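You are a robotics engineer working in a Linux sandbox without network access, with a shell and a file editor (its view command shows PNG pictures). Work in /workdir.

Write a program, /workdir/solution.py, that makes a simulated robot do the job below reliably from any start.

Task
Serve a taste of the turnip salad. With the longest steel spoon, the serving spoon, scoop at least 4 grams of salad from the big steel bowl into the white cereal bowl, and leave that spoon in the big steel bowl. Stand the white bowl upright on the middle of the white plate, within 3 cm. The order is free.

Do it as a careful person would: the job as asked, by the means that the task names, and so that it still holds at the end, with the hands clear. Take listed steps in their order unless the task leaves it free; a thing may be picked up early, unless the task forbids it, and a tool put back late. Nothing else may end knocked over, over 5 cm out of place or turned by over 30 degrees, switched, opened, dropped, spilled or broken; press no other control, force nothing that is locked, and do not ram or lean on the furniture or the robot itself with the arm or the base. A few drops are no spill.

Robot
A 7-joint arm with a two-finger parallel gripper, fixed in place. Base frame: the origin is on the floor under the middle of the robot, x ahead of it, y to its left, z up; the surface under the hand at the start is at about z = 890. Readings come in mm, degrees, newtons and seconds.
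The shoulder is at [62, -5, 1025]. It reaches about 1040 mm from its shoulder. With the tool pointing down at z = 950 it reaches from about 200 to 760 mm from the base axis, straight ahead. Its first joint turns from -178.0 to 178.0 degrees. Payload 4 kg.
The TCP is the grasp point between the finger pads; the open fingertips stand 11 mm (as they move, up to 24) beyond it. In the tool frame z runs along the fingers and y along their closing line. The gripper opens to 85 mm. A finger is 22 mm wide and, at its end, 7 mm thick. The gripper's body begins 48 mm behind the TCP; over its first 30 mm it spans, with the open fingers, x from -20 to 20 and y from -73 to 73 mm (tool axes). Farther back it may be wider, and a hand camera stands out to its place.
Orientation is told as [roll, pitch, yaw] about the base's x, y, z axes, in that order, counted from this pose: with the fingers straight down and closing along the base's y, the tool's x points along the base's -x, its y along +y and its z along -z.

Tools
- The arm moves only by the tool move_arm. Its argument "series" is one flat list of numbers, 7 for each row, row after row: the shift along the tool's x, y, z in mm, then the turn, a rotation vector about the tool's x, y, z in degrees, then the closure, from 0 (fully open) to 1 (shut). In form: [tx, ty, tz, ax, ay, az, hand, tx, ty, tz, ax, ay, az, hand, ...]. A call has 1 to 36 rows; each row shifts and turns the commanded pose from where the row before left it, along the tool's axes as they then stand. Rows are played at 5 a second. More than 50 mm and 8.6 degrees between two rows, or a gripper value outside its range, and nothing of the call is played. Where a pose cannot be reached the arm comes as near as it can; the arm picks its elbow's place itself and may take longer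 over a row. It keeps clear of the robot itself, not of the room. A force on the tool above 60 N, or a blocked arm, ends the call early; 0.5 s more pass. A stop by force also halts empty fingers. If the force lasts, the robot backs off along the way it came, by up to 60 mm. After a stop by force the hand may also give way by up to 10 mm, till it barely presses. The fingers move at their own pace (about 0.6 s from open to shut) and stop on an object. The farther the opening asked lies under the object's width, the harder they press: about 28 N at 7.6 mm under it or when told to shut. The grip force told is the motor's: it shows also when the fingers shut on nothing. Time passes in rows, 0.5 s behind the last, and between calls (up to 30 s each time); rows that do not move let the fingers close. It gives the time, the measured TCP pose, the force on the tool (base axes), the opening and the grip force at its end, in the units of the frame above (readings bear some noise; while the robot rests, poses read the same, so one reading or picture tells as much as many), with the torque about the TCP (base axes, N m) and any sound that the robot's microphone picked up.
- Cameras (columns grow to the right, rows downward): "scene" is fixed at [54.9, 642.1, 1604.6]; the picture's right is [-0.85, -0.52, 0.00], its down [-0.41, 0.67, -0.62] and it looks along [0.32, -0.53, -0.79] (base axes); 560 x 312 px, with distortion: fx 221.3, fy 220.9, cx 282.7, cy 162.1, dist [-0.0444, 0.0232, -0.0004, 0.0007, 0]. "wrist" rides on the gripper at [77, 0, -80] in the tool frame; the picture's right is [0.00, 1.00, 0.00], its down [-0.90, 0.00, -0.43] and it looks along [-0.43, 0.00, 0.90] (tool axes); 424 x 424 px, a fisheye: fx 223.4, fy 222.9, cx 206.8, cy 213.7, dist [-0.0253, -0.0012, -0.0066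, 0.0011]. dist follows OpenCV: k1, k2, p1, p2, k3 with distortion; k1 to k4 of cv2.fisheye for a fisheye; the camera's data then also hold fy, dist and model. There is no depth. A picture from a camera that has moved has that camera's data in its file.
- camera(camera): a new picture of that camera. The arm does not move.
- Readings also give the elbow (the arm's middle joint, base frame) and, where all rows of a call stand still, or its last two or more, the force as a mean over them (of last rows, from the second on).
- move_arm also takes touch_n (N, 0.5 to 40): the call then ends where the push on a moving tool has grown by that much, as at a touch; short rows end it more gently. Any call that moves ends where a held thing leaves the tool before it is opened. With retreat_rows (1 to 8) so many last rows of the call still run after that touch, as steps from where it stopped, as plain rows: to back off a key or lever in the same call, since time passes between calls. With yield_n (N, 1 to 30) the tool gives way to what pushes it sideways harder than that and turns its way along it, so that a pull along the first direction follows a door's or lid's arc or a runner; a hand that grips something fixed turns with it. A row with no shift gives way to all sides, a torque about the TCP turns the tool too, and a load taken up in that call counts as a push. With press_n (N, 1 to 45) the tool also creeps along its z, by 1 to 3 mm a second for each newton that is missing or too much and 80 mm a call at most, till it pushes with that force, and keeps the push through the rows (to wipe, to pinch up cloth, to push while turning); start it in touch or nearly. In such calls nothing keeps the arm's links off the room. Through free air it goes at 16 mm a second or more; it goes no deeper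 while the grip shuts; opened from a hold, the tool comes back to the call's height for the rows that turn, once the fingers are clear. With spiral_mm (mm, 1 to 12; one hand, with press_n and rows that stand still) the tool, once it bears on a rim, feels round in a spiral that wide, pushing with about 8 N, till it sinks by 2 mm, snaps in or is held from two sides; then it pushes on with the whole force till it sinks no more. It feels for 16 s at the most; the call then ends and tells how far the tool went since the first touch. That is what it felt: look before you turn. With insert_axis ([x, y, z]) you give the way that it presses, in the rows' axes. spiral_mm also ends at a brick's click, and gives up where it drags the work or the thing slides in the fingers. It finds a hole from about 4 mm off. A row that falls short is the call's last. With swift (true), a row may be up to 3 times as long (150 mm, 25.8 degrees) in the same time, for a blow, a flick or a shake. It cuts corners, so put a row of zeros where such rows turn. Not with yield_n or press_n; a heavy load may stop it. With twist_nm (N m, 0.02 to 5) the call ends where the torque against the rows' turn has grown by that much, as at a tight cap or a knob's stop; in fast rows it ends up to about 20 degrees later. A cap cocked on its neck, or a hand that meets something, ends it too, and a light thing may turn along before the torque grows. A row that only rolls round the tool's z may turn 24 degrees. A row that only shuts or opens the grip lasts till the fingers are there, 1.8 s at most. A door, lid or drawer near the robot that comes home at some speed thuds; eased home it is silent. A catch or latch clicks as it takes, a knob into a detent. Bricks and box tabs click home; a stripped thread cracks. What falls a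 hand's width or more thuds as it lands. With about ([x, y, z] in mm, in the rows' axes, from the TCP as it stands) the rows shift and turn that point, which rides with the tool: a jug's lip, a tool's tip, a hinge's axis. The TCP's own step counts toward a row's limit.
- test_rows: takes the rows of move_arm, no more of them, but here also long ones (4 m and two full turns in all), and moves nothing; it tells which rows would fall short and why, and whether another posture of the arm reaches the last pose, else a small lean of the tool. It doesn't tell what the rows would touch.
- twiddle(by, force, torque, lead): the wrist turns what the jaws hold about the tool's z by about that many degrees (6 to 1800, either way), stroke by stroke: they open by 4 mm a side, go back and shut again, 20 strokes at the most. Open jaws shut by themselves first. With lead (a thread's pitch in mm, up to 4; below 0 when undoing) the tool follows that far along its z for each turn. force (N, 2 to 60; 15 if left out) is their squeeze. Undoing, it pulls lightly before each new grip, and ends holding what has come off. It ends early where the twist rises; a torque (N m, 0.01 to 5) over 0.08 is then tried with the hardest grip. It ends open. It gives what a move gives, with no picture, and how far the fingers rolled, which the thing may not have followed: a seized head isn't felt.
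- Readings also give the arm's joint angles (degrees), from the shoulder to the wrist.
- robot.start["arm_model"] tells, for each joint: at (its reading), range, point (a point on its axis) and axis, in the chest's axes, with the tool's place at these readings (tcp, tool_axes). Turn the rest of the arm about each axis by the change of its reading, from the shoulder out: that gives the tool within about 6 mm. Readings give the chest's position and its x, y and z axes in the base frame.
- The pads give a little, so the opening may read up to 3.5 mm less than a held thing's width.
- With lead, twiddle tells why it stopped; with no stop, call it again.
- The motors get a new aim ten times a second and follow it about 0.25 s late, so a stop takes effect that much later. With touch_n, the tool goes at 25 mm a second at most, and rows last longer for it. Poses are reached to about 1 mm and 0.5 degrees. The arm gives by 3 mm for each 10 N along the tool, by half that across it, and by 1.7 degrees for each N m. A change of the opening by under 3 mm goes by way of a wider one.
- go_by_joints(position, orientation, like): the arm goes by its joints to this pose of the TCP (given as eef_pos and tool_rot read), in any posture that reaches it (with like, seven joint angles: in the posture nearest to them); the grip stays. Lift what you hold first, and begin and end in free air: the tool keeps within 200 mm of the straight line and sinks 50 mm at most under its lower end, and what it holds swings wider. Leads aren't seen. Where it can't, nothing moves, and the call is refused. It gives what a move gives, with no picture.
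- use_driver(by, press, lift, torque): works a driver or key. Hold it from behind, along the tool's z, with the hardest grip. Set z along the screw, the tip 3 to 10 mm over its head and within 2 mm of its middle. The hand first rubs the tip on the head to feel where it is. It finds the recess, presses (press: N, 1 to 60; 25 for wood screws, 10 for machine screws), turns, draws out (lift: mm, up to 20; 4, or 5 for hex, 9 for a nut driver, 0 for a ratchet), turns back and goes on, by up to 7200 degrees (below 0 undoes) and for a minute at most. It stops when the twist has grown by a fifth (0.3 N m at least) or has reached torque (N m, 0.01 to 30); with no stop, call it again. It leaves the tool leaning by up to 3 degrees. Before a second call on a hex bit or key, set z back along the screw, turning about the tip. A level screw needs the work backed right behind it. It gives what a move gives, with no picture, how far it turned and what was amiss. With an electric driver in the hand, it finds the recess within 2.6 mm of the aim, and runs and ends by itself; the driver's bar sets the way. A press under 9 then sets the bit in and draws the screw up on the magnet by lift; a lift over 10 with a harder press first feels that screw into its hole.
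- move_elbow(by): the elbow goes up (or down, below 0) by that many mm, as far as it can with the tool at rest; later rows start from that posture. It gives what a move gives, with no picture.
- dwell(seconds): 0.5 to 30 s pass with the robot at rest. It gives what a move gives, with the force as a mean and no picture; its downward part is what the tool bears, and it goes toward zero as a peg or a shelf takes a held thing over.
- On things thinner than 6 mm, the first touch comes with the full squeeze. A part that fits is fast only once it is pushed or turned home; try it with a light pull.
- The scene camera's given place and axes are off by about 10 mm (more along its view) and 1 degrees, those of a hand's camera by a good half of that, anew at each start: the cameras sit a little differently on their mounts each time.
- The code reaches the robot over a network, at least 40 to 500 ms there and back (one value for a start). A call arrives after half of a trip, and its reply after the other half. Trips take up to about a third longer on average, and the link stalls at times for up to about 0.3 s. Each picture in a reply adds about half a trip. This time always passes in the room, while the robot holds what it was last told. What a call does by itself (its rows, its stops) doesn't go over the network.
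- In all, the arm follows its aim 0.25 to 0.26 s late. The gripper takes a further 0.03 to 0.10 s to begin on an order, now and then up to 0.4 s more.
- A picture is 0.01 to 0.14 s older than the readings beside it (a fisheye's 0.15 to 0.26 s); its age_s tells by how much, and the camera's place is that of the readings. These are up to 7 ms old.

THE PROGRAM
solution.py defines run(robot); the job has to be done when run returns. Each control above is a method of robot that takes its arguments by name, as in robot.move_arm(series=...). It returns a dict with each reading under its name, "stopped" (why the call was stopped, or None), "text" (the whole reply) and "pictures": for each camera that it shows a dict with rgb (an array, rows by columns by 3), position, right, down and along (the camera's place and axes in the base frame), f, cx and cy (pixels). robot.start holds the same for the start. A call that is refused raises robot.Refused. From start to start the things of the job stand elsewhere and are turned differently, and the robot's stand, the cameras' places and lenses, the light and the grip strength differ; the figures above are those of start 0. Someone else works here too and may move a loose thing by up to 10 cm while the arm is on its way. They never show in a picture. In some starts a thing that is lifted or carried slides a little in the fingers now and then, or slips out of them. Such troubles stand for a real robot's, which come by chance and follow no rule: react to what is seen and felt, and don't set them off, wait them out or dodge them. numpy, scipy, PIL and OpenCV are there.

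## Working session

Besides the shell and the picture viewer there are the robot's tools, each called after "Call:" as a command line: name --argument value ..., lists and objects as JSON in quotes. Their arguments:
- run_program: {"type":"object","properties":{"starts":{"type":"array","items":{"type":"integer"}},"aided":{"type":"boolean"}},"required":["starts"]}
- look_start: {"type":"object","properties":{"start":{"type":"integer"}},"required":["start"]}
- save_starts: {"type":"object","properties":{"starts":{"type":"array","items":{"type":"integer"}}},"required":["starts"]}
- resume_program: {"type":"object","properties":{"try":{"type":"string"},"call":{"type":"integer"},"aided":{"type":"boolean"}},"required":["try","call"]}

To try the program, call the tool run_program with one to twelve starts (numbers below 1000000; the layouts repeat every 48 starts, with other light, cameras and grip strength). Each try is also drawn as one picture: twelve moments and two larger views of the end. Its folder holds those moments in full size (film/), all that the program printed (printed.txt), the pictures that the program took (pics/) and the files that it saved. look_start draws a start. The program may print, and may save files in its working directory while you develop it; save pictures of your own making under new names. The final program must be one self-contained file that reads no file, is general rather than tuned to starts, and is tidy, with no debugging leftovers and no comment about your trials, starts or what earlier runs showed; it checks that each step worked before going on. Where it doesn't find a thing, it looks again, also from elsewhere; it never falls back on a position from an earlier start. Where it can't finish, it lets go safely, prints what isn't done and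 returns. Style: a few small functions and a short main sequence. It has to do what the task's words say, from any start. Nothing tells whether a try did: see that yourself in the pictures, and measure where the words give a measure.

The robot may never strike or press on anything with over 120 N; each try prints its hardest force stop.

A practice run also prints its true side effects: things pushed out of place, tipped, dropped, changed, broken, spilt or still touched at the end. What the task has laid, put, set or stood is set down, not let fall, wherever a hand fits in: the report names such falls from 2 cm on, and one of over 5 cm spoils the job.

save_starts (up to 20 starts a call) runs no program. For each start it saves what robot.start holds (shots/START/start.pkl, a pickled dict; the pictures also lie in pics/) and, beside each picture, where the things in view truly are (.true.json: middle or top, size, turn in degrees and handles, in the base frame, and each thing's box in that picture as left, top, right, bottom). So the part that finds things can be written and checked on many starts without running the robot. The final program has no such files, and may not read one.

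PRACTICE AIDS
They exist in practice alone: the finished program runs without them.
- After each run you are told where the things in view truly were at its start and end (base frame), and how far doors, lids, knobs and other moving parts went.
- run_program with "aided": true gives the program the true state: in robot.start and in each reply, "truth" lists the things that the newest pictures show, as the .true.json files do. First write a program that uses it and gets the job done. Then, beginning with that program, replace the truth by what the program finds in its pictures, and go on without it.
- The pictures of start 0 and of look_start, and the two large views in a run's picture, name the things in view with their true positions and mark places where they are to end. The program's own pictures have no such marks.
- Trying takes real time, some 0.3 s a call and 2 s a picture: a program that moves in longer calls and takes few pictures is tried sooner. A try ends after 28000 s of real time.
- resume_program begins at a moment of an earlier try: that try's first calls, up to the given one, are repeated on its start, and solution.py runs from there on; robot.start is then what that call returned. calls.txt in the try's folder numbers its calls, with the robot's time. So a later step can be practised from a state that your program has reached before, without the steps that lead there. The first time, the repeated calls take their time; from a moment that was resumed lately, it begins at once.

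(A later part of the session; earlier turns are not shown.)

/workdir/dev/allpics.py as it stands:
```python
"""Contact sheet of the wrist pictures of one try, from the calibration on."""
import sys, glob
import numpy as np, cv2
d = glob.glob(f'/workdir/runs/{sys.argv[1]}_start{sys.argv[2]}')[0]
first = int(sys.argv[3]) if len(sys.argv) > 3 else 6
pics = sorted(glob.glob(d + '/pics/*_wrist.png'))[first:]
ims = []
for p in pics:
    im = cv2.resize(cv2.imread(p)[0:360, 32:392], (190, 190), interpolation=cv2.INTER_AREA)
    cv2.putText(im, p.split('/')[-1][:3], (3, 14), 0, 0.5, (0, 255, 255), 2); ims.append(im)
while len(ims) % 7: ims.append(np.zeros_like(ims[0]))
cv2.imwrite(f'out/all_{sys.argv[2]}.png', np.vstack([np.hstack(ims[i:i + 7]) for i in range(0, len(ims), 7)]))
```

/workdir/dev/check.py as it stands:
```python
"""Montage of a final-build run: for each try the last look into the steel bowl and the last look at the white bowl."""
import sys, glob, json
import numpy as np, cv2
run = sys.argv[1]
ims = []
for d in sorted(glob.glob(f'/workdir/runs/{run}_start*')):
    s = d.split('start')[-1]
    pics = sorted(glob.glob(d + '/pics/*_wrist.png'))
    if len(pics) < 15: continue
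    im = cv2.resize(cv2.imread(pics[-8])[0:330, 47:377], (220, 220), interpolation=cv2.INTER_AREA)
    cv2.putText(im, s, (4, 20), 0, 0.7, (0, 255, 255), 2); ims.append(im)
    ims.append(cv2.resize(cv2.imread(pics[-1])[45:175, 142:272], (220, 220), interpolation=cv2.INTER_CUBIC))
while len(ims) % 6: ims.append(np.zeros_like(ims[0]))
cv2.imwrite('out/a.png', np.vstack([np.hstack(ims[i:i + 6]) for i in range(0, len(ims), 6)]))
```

View /workdir/dev/out/a.png

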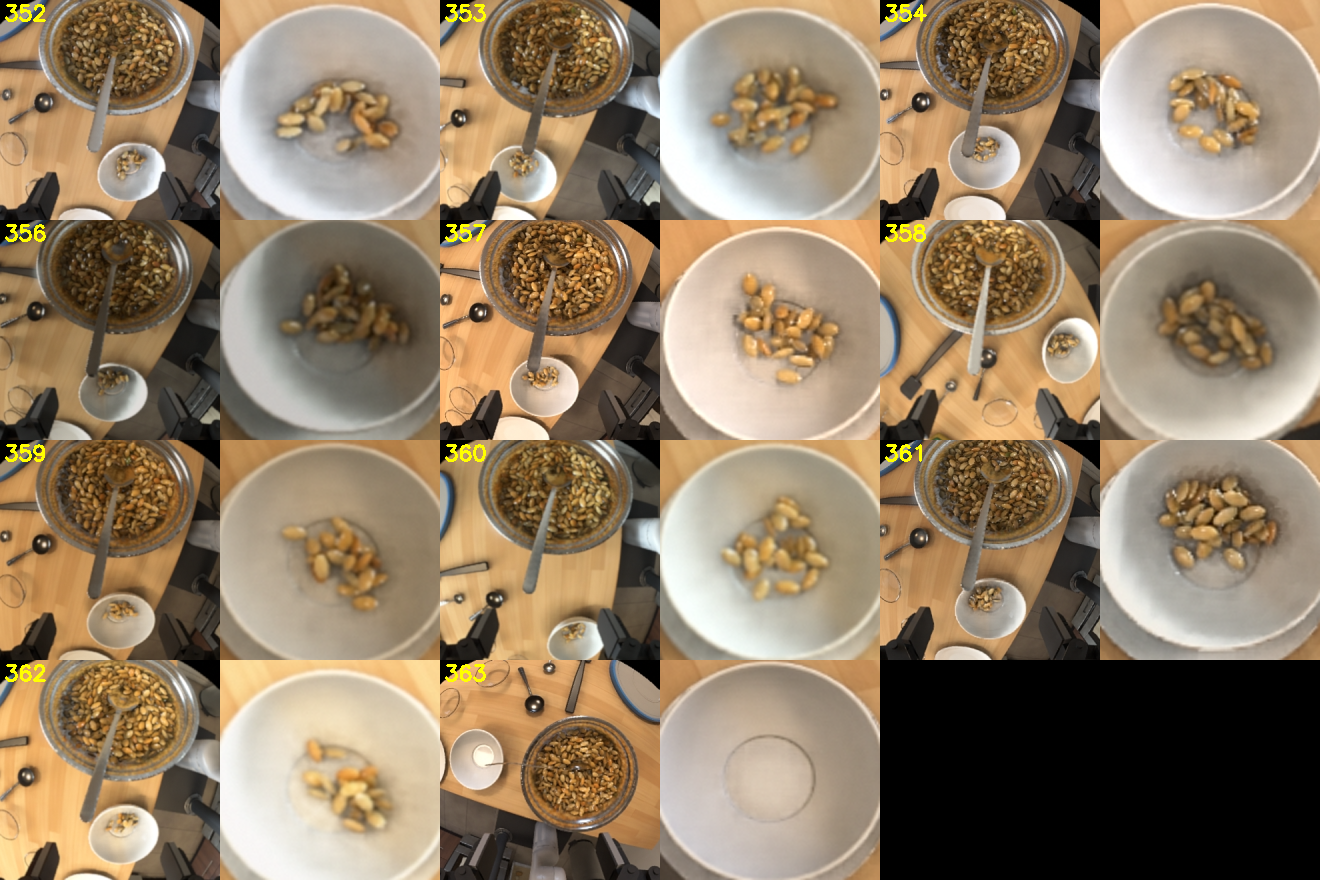

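View /workdir/dev/out/all_359.png

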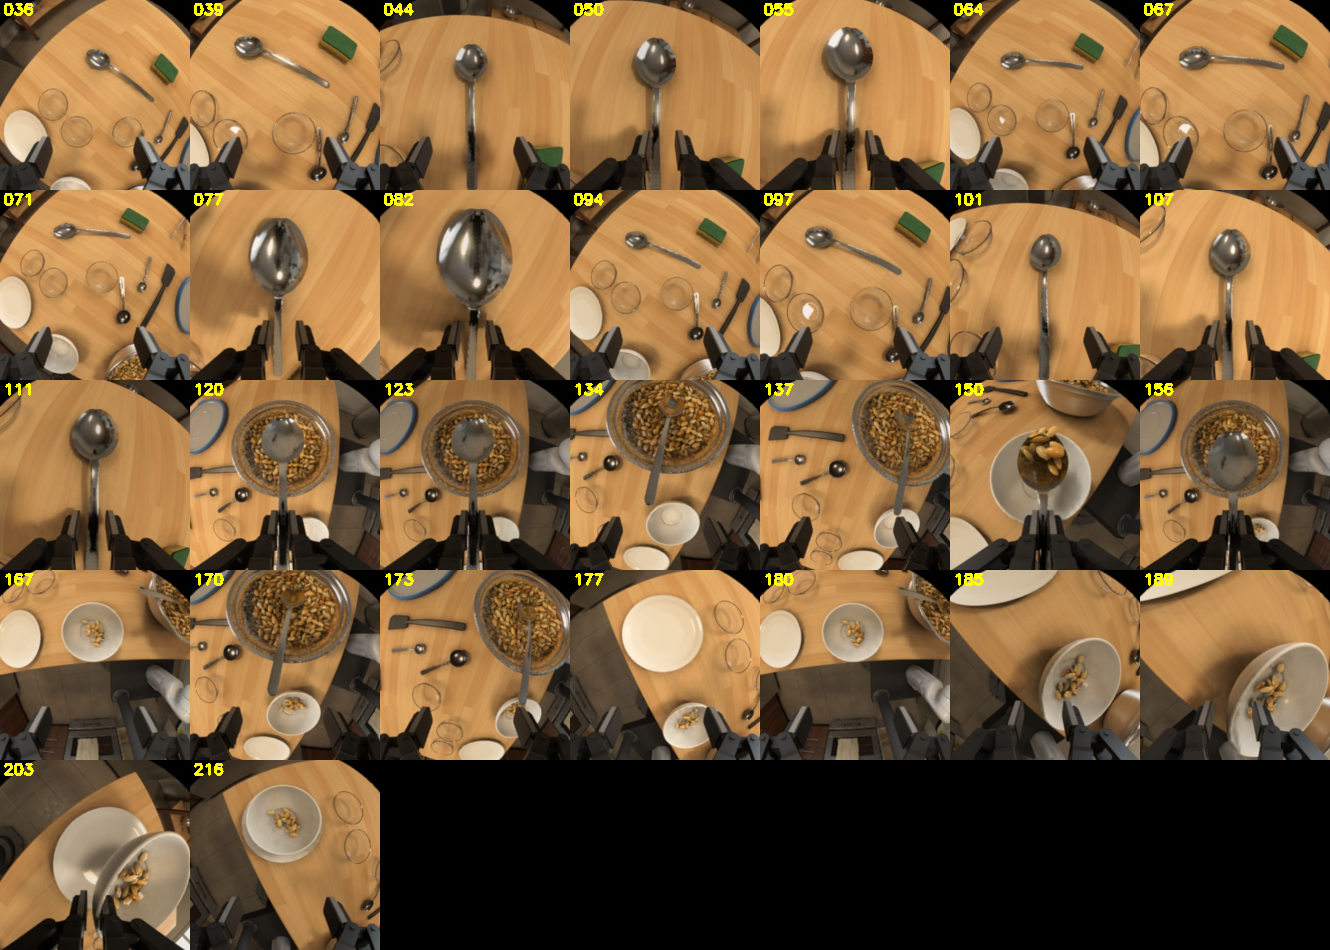

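View /workdir/dev/out/all_361.png

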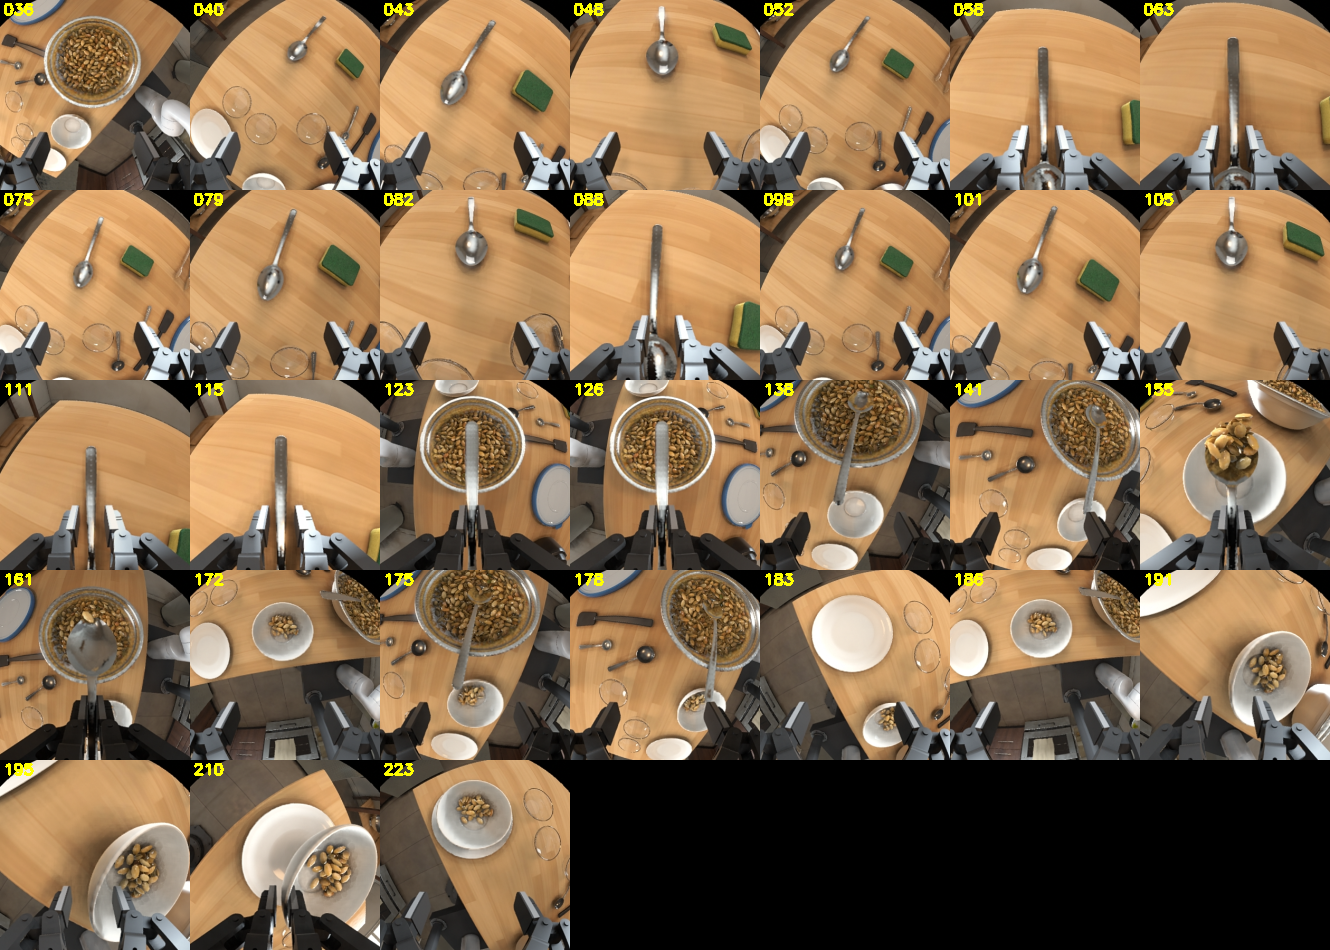

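Call:
run_program --starts '[355,364,365,366,367,368,369,370,371,372,373,374]' --aided false

```text
start 355: the program ran to its end; ended at 331 s after 160 calls; force stops 0; side effects: none; picture: runs/033_start355/film.png
truly, at the start (base frame, mm): serving spoon middle [670.0, 480.0, 901.0], turned 98.0 degrees; steel salad bowl middle [349.0, -6.0, 953.0], turned 178.0 degrees; cereal bowl middle [282.0, 309.0, 924.0], turned -30.0 degrees; side plate middle [290.0, 590.0, 900.0], turned 90.0 degrees; measuring tablespoon middle [532.0, 263.0, 900.0], turned 38.0 degrees; black spatula middle [628.0, 158.0, 896.0], turned 6.0 degrees
truly, at the end (base frame, mm): serving spoon middle [350.0, 47.0, 985.0], turned -90.0 degrees; steel salad bowl middle [349.0, -6.0, 953.0], turned 178.0 degrees; cereal bowl middle [290.0, 594.0, 930.0], turned 66.0 degrees; side plate middle [290.0, 590.0, 900.0], turned 90.0 degrees; small glass prep bowl middle [453.0, 470.0, 913.0], turned 90.0 degrees; small glass prep bowl middle [464.0, 573.0, 913.0], turned 130.0 degrees; small glass prep bowl middle [549.0, 361.0, 913.0], turned 170.0 degrees; measuring tablespoon middle [532.0, 263.0, 900.0], turned 38.0 degrees
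truly, parts that move: processor spindle turns from 0 (shut) to 360 (open) degrees: 0 at the start, 0 to 0 on the way, 0 at the end

start 364: the program ran to its end; ended at 303 s after 161 calls; force stops 0; side effects: none; picture: runs/033_start364/film.png
truly, at the start (base frame, mm): serving spoon middle [670.0, 380.0, 901.0], turned 98.0 degrees; steel salad bowl middle [368.0, -22.0, 953.0], turned 90.0 degrees; cereal bowl middle [320.0, 220.0, 924.0], turned 90.0 degrees; side plate middle [258.0, 495.0, 900.0], turned 88.0 degrees; measuring tablespoon middle [532.0, 163.0, 900.0], turned 38.0 degrees; small glass prep bowl middle [549.0, 261.0, 913.0], turned 170.0 degrees; small glass prep bowl middle [453.0, 370.0, 913.0], turned 90.0 degrees; measuring teaspoon middle [659.0, 148.0, 897.0], turned 15.0 degrees; black spatula middle [628.0, 58.0, 896.0], turned 6.0 degrees; small glass prep bowl middle [464.0, 473.0, 913.0], turned 130.0 degrees
truly, at the end (base frame, mm): serving spoon middle [369.0, 35.0, 992.0], turned -93.0 degrees; steel salad bowl middle [368.0, -22.0, 953.0], turned 90.0 degrees; cereal bowl middle [263.0, 494.0, 930.0], turned 174.0 degrees; side plate middle [258.0, 495.0, 900.0], turned 88.0 degrees; small glass prep bowl middle [453.0, 370.0, 913.0], turned 90.0 degrees; small glass prep bowl middle [464.0, 473.0, 913.0], turned 130.0 degrees; small glass prep bowl middle [549.0, 261.0, 913.0], turned 170.0 degrees; measuring tablespoon middle [532.0, 163.0, 900.0], turned 38.0 degrees

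start 365: the program ran to its end; ended at 343 s after 156 calls; force stops 0; side effects: none; picture: runs/033_start365/film.png
truly, at the start (base frame, mm): serving spoon middle [729.0, 498.0, 901.0], turned -27.0 degrees; steel salad bowl middle [397.0, -19.0, 953.0], turned -83.0 degrees; cereal bowl middle [370.0, 270.0, 924.0], turned 90.0 degrees; side plate middle [303.0, 475.0, 900.0], turned 88.0 degrees; measuring tablespoon middle [582.0, 213.0, 900.0], turned 38.0 degrees; small glass prep bowl middle [599.0, 311.0, 913.0], turned 170.0 degrees
truly, at the end (base frame, mm): serving spoon middle [399.0, 36.0, 991.0], turned -93.0 degrees; steel salad bowl middle [397.0, -19.0, 953.0], turned -83.0 degrees; cereal bowl middle [304.0, 476.0, 930.0], turned 160.0 degrees; side plate middle [303.0, 475.0, 900.0], turned 88.0 degrees; small glass prep bowl middle [503.0, 420.0, 913.0], turned 90.0 degrees; small glass prep bowl middle [514.0, 523.0, 913.0], turned 130.0 degrees; small glass prep bowl middle [599.0, 311.0, 913.0], turned 170.0 degrees; measuring tablespoon middle [582.0, 213.0, 900.0], turned 38.0 degrees

start 366: the program ran to its end; ended at 305 s after 138 calls; force stops 0; side effects: none; picture: runs/033_start366/film.png
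truly, at the start (base frame, mm): serving spoon middle [794.0, 450.0, 901.0], turned 176.0 degrees; steel salad bowl middle [368.0, -22.0, 953.0], turned 90.0 degrees; cereal bowl middle [286.0, 225.0, 924.0], turned -30.0 degrees; side plate middle [256.0, 464.0, 900.0], turned -84.0 degrees; small glass prep bowl middle [453.0, 370.0, 913.0], turned 90.0 degrees; small glass prep bowl middle [464.0, 473.0, 913.0], turned 130.0 degrees; small glass prep bowl middle [549.0, 261.0, 913.0], turned 170.0 degrees; measuring tablespoon middle [532.0, 163.0, 900.0], turned 38.0 degrees
truly, at the end (base frame, mm): serving spoon middle [372.0, 27.0, 984.0], turned -92.0 degrees; steel salad bowl middle [368.0, -22.0, 953.0], turned 90.0 degrees; cereal bowl middle [260.0, 465.0, 930.0], turned 35.0 degrees; side plate middle [256.0, 464.0, 900.0], turned -83.0 degrees; small glass prep bowl middle [453.0, 370.0, 913.0], turned 90.0 degrees; small glass prep bowl middle [464.0, 473.0, 913.0], turned 130.0 degrees; small glass prep bowl middle [549.0, 261.0, 913.0], turned 170.0 degrees; measuring tablespoon middle [532.0, 163.0, 900.0], turned 38.0 degrees
truly, parts that move: processor spindle turns from 0 (shut) to 360 (open) degrees: 0 at the start, 0 to 0 on the way, 0 at the end

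start 367: the program ran to its end; ended at 289 s after 138 calls; force stops 0; side effects: none; picture: runs/033_start367/film.png
truly, at the start (base frame, mm): serving spoon middle [774.0, 442.0, 901.0], turned -156.0 degrees; steel salad bowl middle [418.0, -22.0, 953.0], turned 90.0 degrees; cereal bowl middle [341.0, 219.0, 924.0], turned 136.0 degrees; side plate middle [317.0, 520.0, 900.0], turned -166.0 degrees; measuring tablespoon middle [582.0, 163.0, 900.0], turned 38.0 degrees; small glass prep bowl middle [599.0, 261.0, 913.0], turned 170.0 degrees; small glass prep bowl middle [503.0, 370.0, 913.0], turned 90.0 degrees
truly, at the end (base frame, mm): serving spoon middle [423.0, 32.0, 992.0], turned -93.0 degrees; steel salad bowl middle [418.0, -22.0, 953.0], turned 90.0 degrees; cereal bowl middle [318.0, 524.0, 930.0], turned -123.0 degrees; side plate middle [317.0, 520.0, 900.0], turned -166.0 degrees; small glass prep bowl middle [503.0, 370.0, 913.0], turned 90.0 degrees; small glass prep bowl middle [514.0, 473.0, 913.0], turned 130.0 degrees; small glass prep bowl middle [599.0, 261.0, 913.0], turned 170.0 degrees

start 368: the program ran to its end; ended at 264 s after 138 calls; force stops 0; side effects: none; picture: runs/033_start368/film.png
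truly, at the start (base frame, mm): serving spoon middle [670.0, 480.0, 901.0], turned 98.0 degrees; steel salad bowl middle [317.0, -13.0, 953.0], turned 83.0 degrees; cereal bowl middle [265.0, 321.0, 924.0], turned 147.0 degrees; side plate middle [247.0, 539.0, 900.0], turned -2.0 degrees; measuring tablespoon middle [532.0, 263.0, 900.0], turned 38.0 degrees; black spatula middle [628.0, 158.0, 896.0], turned 6.0 degrees
truly, at the end (base frame, mm): serving spoon middle [319.0, 42.0, 988.0], turned -91.0 degrees; steel salad bowl middle [317.0, -13.0, 953.0], turned 83.0 degrees; cereal bowl middle [248.0, 541.0, 930.0], turned -129.0 degrees; side plate middle [247.0, 539.0, 900.0], turned -2.0 degrees; small glass prep bowl middle [453.0, 470.0, 913.0], turned 90.0 degrees; small glass prep bowl middle [464.0, 573.0, 913.0], turned 130.0 degrees; small glass prep bowl middle [549.0, 361.0, 913.0], turned 170.0 degrees; measuring tablespoon middle [532.0, 263.0, 900.0], turned 38.0 degrees
truly, parts that move: processor spindle turns from 0 (shut) to 360 (open) degrees: 0 at the start, 0 to 0 on the way, 0 at the end

start 369: the program ran to its end; ended at 306 s after 143 calls; force stops 0; side effects: none; picture: runs/033_start369/film.png
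truly, at the start (base frame, mm): serving spoon middle [647.0, 496.0, 901.0], turned -81.0 degrees; steel salad bowl middle [368.0, -22.0, 953.0], turned 90.0 degrees; cereal bowl middle [263.0, 234.0, 924.0], turned 142.0 degrees; side plate middle [274.0, 550.0, 900.0], turned -5.0 degrees; measuring tablespoon middle [532.0, 163.0, 900.0], turned 38.0 degrees; black spatula middle [628.0, 58.0, 896.0], turned 6.0 degrees; small glass prep bowl middle [549.0, 261.0, 913.0], turned 170.0 degrees; measuring teaspoon middle [659.0, 148.0, 897.0], turned 15.0 degrees; small glass prep bowl middle [453.0, 370.0, 913.0], turned 90.0 degrees
truly, at the end (base frame, mm): serving spoon middle [371.0, 28.0, 991.0], turned -93.0 degrees; steel salad bowl middle [368.0, -22.0, 953.0], turned 90.0 degrees; cereal bowl middle [276.0, 554.0, 930.0], turned -122.0 degrees; side plate middle [274.0, 550.0, 900.0], turned -5.0 degrees; small glass prep bowl middle [464.0, 473.0, 913.0], turned 130.0 degrees; small glass prep bowl middle [453.0, 370.0, 913.0], turned 90.0 degrees; small glass prep bowl middle [549.0, 261.0, 913.0], turned 170.0 degrees
truly, parts that move: processor speed dial turns from 0 (shut) to 100 (open) degrees: 0 at the start, 0 to 0 on the way, 0 at the end

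start 370: the program ran to its end; ended at 285 s after 157 calls; force stops 0; side effects: none; picture: runs/033_start370/film.png
truly, at the start (base frame, mm): serving spoon middle [670.0, 380.0, 901.0], turned 98.0 degrees; steel salad bowl middle [368.0, -22.0, 953.0], turned 90.0 degrees; cereal bowl middle [279.0, 208.0, 924.0], turned -5.0 degrees; side plate middle [290.0, 490.0, 900.0], turned 90.0 degrees; small glass prep bowl middle [453.0, 370.0, 913.0], turned 90.0 degrees
truly, at the end (base frame, mm): serving spoon middle [372.0, 31.0, 986.0], turned -93.0 degrees; steel salad bowl middle [368.0, -22.0, 953.0], turned 90.0 degrees; cereal bowl middle [294.0, 493.0, 930.0], turned 74.0 degrees; side plate middle [290.0, 490.0, 900.0], turned 90.0 degrees; small glass prep bowl middle [453.0, 370.0, 913.0], turned 90.0 degrees; small glass prep bowl middle [464.0, 473.0, 913.0], turned 130.0 degrees; small glass prep bowl middle [549.0, 261.0, 913.0], turned 170.0 degrees; measuring tablespoon middle [532.0, 163.0, 900.0], turned 38.0 degrees

start 371: the program ran to its end; ended at 262 s after 139 calls; force stops 0; side effects: none; picture: runs/033_start371/film.png
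truly, at the start (base frame, mm): serving spoon middle [716.0, 457.0, 901.0], turned 85.0 degrees; steel salad bowl middle [368.0, 28.0, 953.0], turned 90.0 degrees; cereal bowl middle [275.0, 263.0, 924.0], turned -91.0 degrees; side plate middle [261.0, 601.0, 900.0], turned -76.0 degrees; small glass prep bowl middle [453.0, 420.0, 913.0], turned 90.0 degrees
truly, at the end (base frame, mm): serving spoon middle [364.0, 82.0, 992.0], turned -84.0 degrees; steel salad bowl middle [368.0, 28.0, 953.0], turned 90.0 degrees; cereal bowl middle [261.0, 605.0, 930.0], turned 11.0 degrees; side plate middle [261.0, 601.0, 900.0], turned -76.0 degrees; small glass prep bowl middle [464.0, 523.0, 913.0], turned 130.0 degrees; small glass prep bowl middle [453.0, 420.0, 913.0], turned 90.0 degrees; small glass prep bowl middle [549.0, 311.0, 913.0], turned 170.0 degrees

start 372: the program ran to its end; ended at 362 s after 172 calls; force stops 0; side effects: none; picture: runs/033_start372/film.png
truly, at the start (base frame, mm): serving spoon middle [676.0, 464.0, 901.0], turned 169.0 degrees; steel salad bowl middle [340.0, -42.0, 953.0], turned -179.0 degrees; cereal bowl middle [234.0, 256.0, 924.0], turned 90.0 degrees; side plate middle [246.0, 503.0, 900.0], turned -93.0 degrees; measuring tablespoon middle [532.0, 213.0, 900.0], turned 38.0 degrees; small glass prep bowl middle [549.0, 311.0, 913.0], turned 170.0 degrees; small glass prep bowl middle [453.0, 420.0, 913.0], turned 90.0 degrees; measuring teaspoon middle [659.0, 198.0, 897.0], turned 15.0 degrees; black spatula middle [628.0, 108.0, 896.0], turned 6.0 degrees; small glass prep bowl middle [464.0, 523.0, 913.0], turned 130.0 degrees
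truly, at the end (base frame, mm): serving spoon middle [347.0, 13.0, 991.0], turned -97.0 degrees; steel salad bowl middle [340.0, -42.0, 953.0], turned -179.0 degrees; cereal bowl middle [248.0, 504.0, 930.0], turned 161.0 degrees; side plate middle [246.0, 503.0, 900.0], turned -93.0 degrees; small glass prep bowl middle [453.0, 420.0, 913.0], turned 90.0 degrees; small glass prep bowl middle [464.0, 523.0, 913.0], turned 130.0 degrees; small glass prep bowl middle [549.0, 311.0, 913.0], turned 170.0 degrees; measuring tablespoon middle [532.0, 213.0, 900.0], turned 38.0 degrees

start 373: the program ran to its end; ended at 346 s after 169 calls; force stops 0; side effects: none; picture: runs/033_start373/film.png
truly, at the start (base frame, mm): serving spoon middle [781.0, 501.0, 901.0], turned -106.0 degrees; steel salad bowl middle [418.0, -22.0, 953.0], turned 90.0 degrees; cereal bowl middle [302.0, 244.0, 924.0], turned 175.0 degrees; side plate middle [340.0, 490.0, 900.0], turned 90.0 degrees; small glass prep bowl middle [503.0, 370.0, 913.0], turned 90.0 degrees
truly, at the end (base frame, mm): serving spoon middle [420.0, 30.0, 990.0], turned -94.0 degrees; steel salad bowl middle [418.0, -22.0, 953.0], turned 90.0 degrees; cereal bowl middle [343.0, 490.0, 930.0], turned -103.0 degrees; side plate middle [340.0, 490.0, 900.0], turned 90.0 degrees; small glass prep bowl middle [503.0, 370.0, 913.0], turned 90.0 degrees; small glass prep bowl middle [514.0, 473.0, 913.0], turned 130.0 degrees; small glass prep bowl middle [599.0, 261.0, 913.0], turned 170.0 degrees; measuring tablespoon middle [582.0, 163.0, 900.0], turned 38.0 degrees

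start 374: the program ran to its end; ended at 312 s after 168 calls; force stops 0; side effects: none; picture: runs/033_start374/film.png
truly, at the start (base frame, mm): serving spoon middle [709.0, 397.0, 901.0], turned 88.0 degrees; steel salad bowl middle [329.0, -65.0, 953.0], turned -89.0 degrees; cereal bowl middle [275.0, 287.0, 924.0], turned 9.0 degrees; side plate middle [277.0, 510.0, 900.0], turned -93.0 degrees; measuring tablespoon middle [532.0, 213.0, 900.0], turned 38.0 degrees; small glass prep bowl middle [549.0, 311.0, 913.0], turned 170.0 degrees; small glass prep bowl middle [453.0, 420.0, 913.0], turned 90.0 degrees; black spatula middle [628.0, 108.0, 896.0], turned 6.0 degrees; measuring teaspoon middle [659.0, 198.0, 897.0], turned 15.0 degrees
truly, at the end (base frame, mm): serving spoon middle [341.0, -13.0, 987.0], turned -102.0 degrees; steel salad bowl middle [329.0, -65.0, 953.0], turned -89.0 degrees; cereal bowl middle [279.0, 513.0, 930.0], turned 92.0 degrees; side plate middle [277.0, 510.0, 900.0], turned -93.0 degrees; small glass prep bowl middle [453.0, 420.0, 913.0], turned 90.0 degrees; small glass prep bowl middle [464.0, 523.0, 913.0], turned 130.0 degrees; small glass prep bowl middle [549.0, 311.0, 913.0], turned 170.0 degrees; measuring tablespoon middle [532.0, 213.0, 900.0], turned 38.0 degrees
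```

```bash
cd /workdir/dev; cmp ../solution.py ../runs/033_start374/solution.py && echo "solution.py is the file that ran"; cp ../solution.py sol_033.py; cat ../runs/033_start*/printed.txt | wc -c; python check.py 033; for s in 355 364 365 370 372 373 374; do python allpics.py 033 $s 8; done; python - <<'EOF'
import cv2, numpy as np
for name, group in (('b', (364, 365)), ('c', (370, 372)), ('d', (373, 374))):
    im = np.vstack([cv2.imread(f'/workdir/dev/out/all_{s}.png') for s in group])
    cv2.imwrite(f'/workdir/dev/out/{name}.png', cv2.resize(im, None, fx=0.8, fy=0.8, interpolation=cv2.INTER_AREA))
EOF
```

```text
solution.py is the file that ran
0
```

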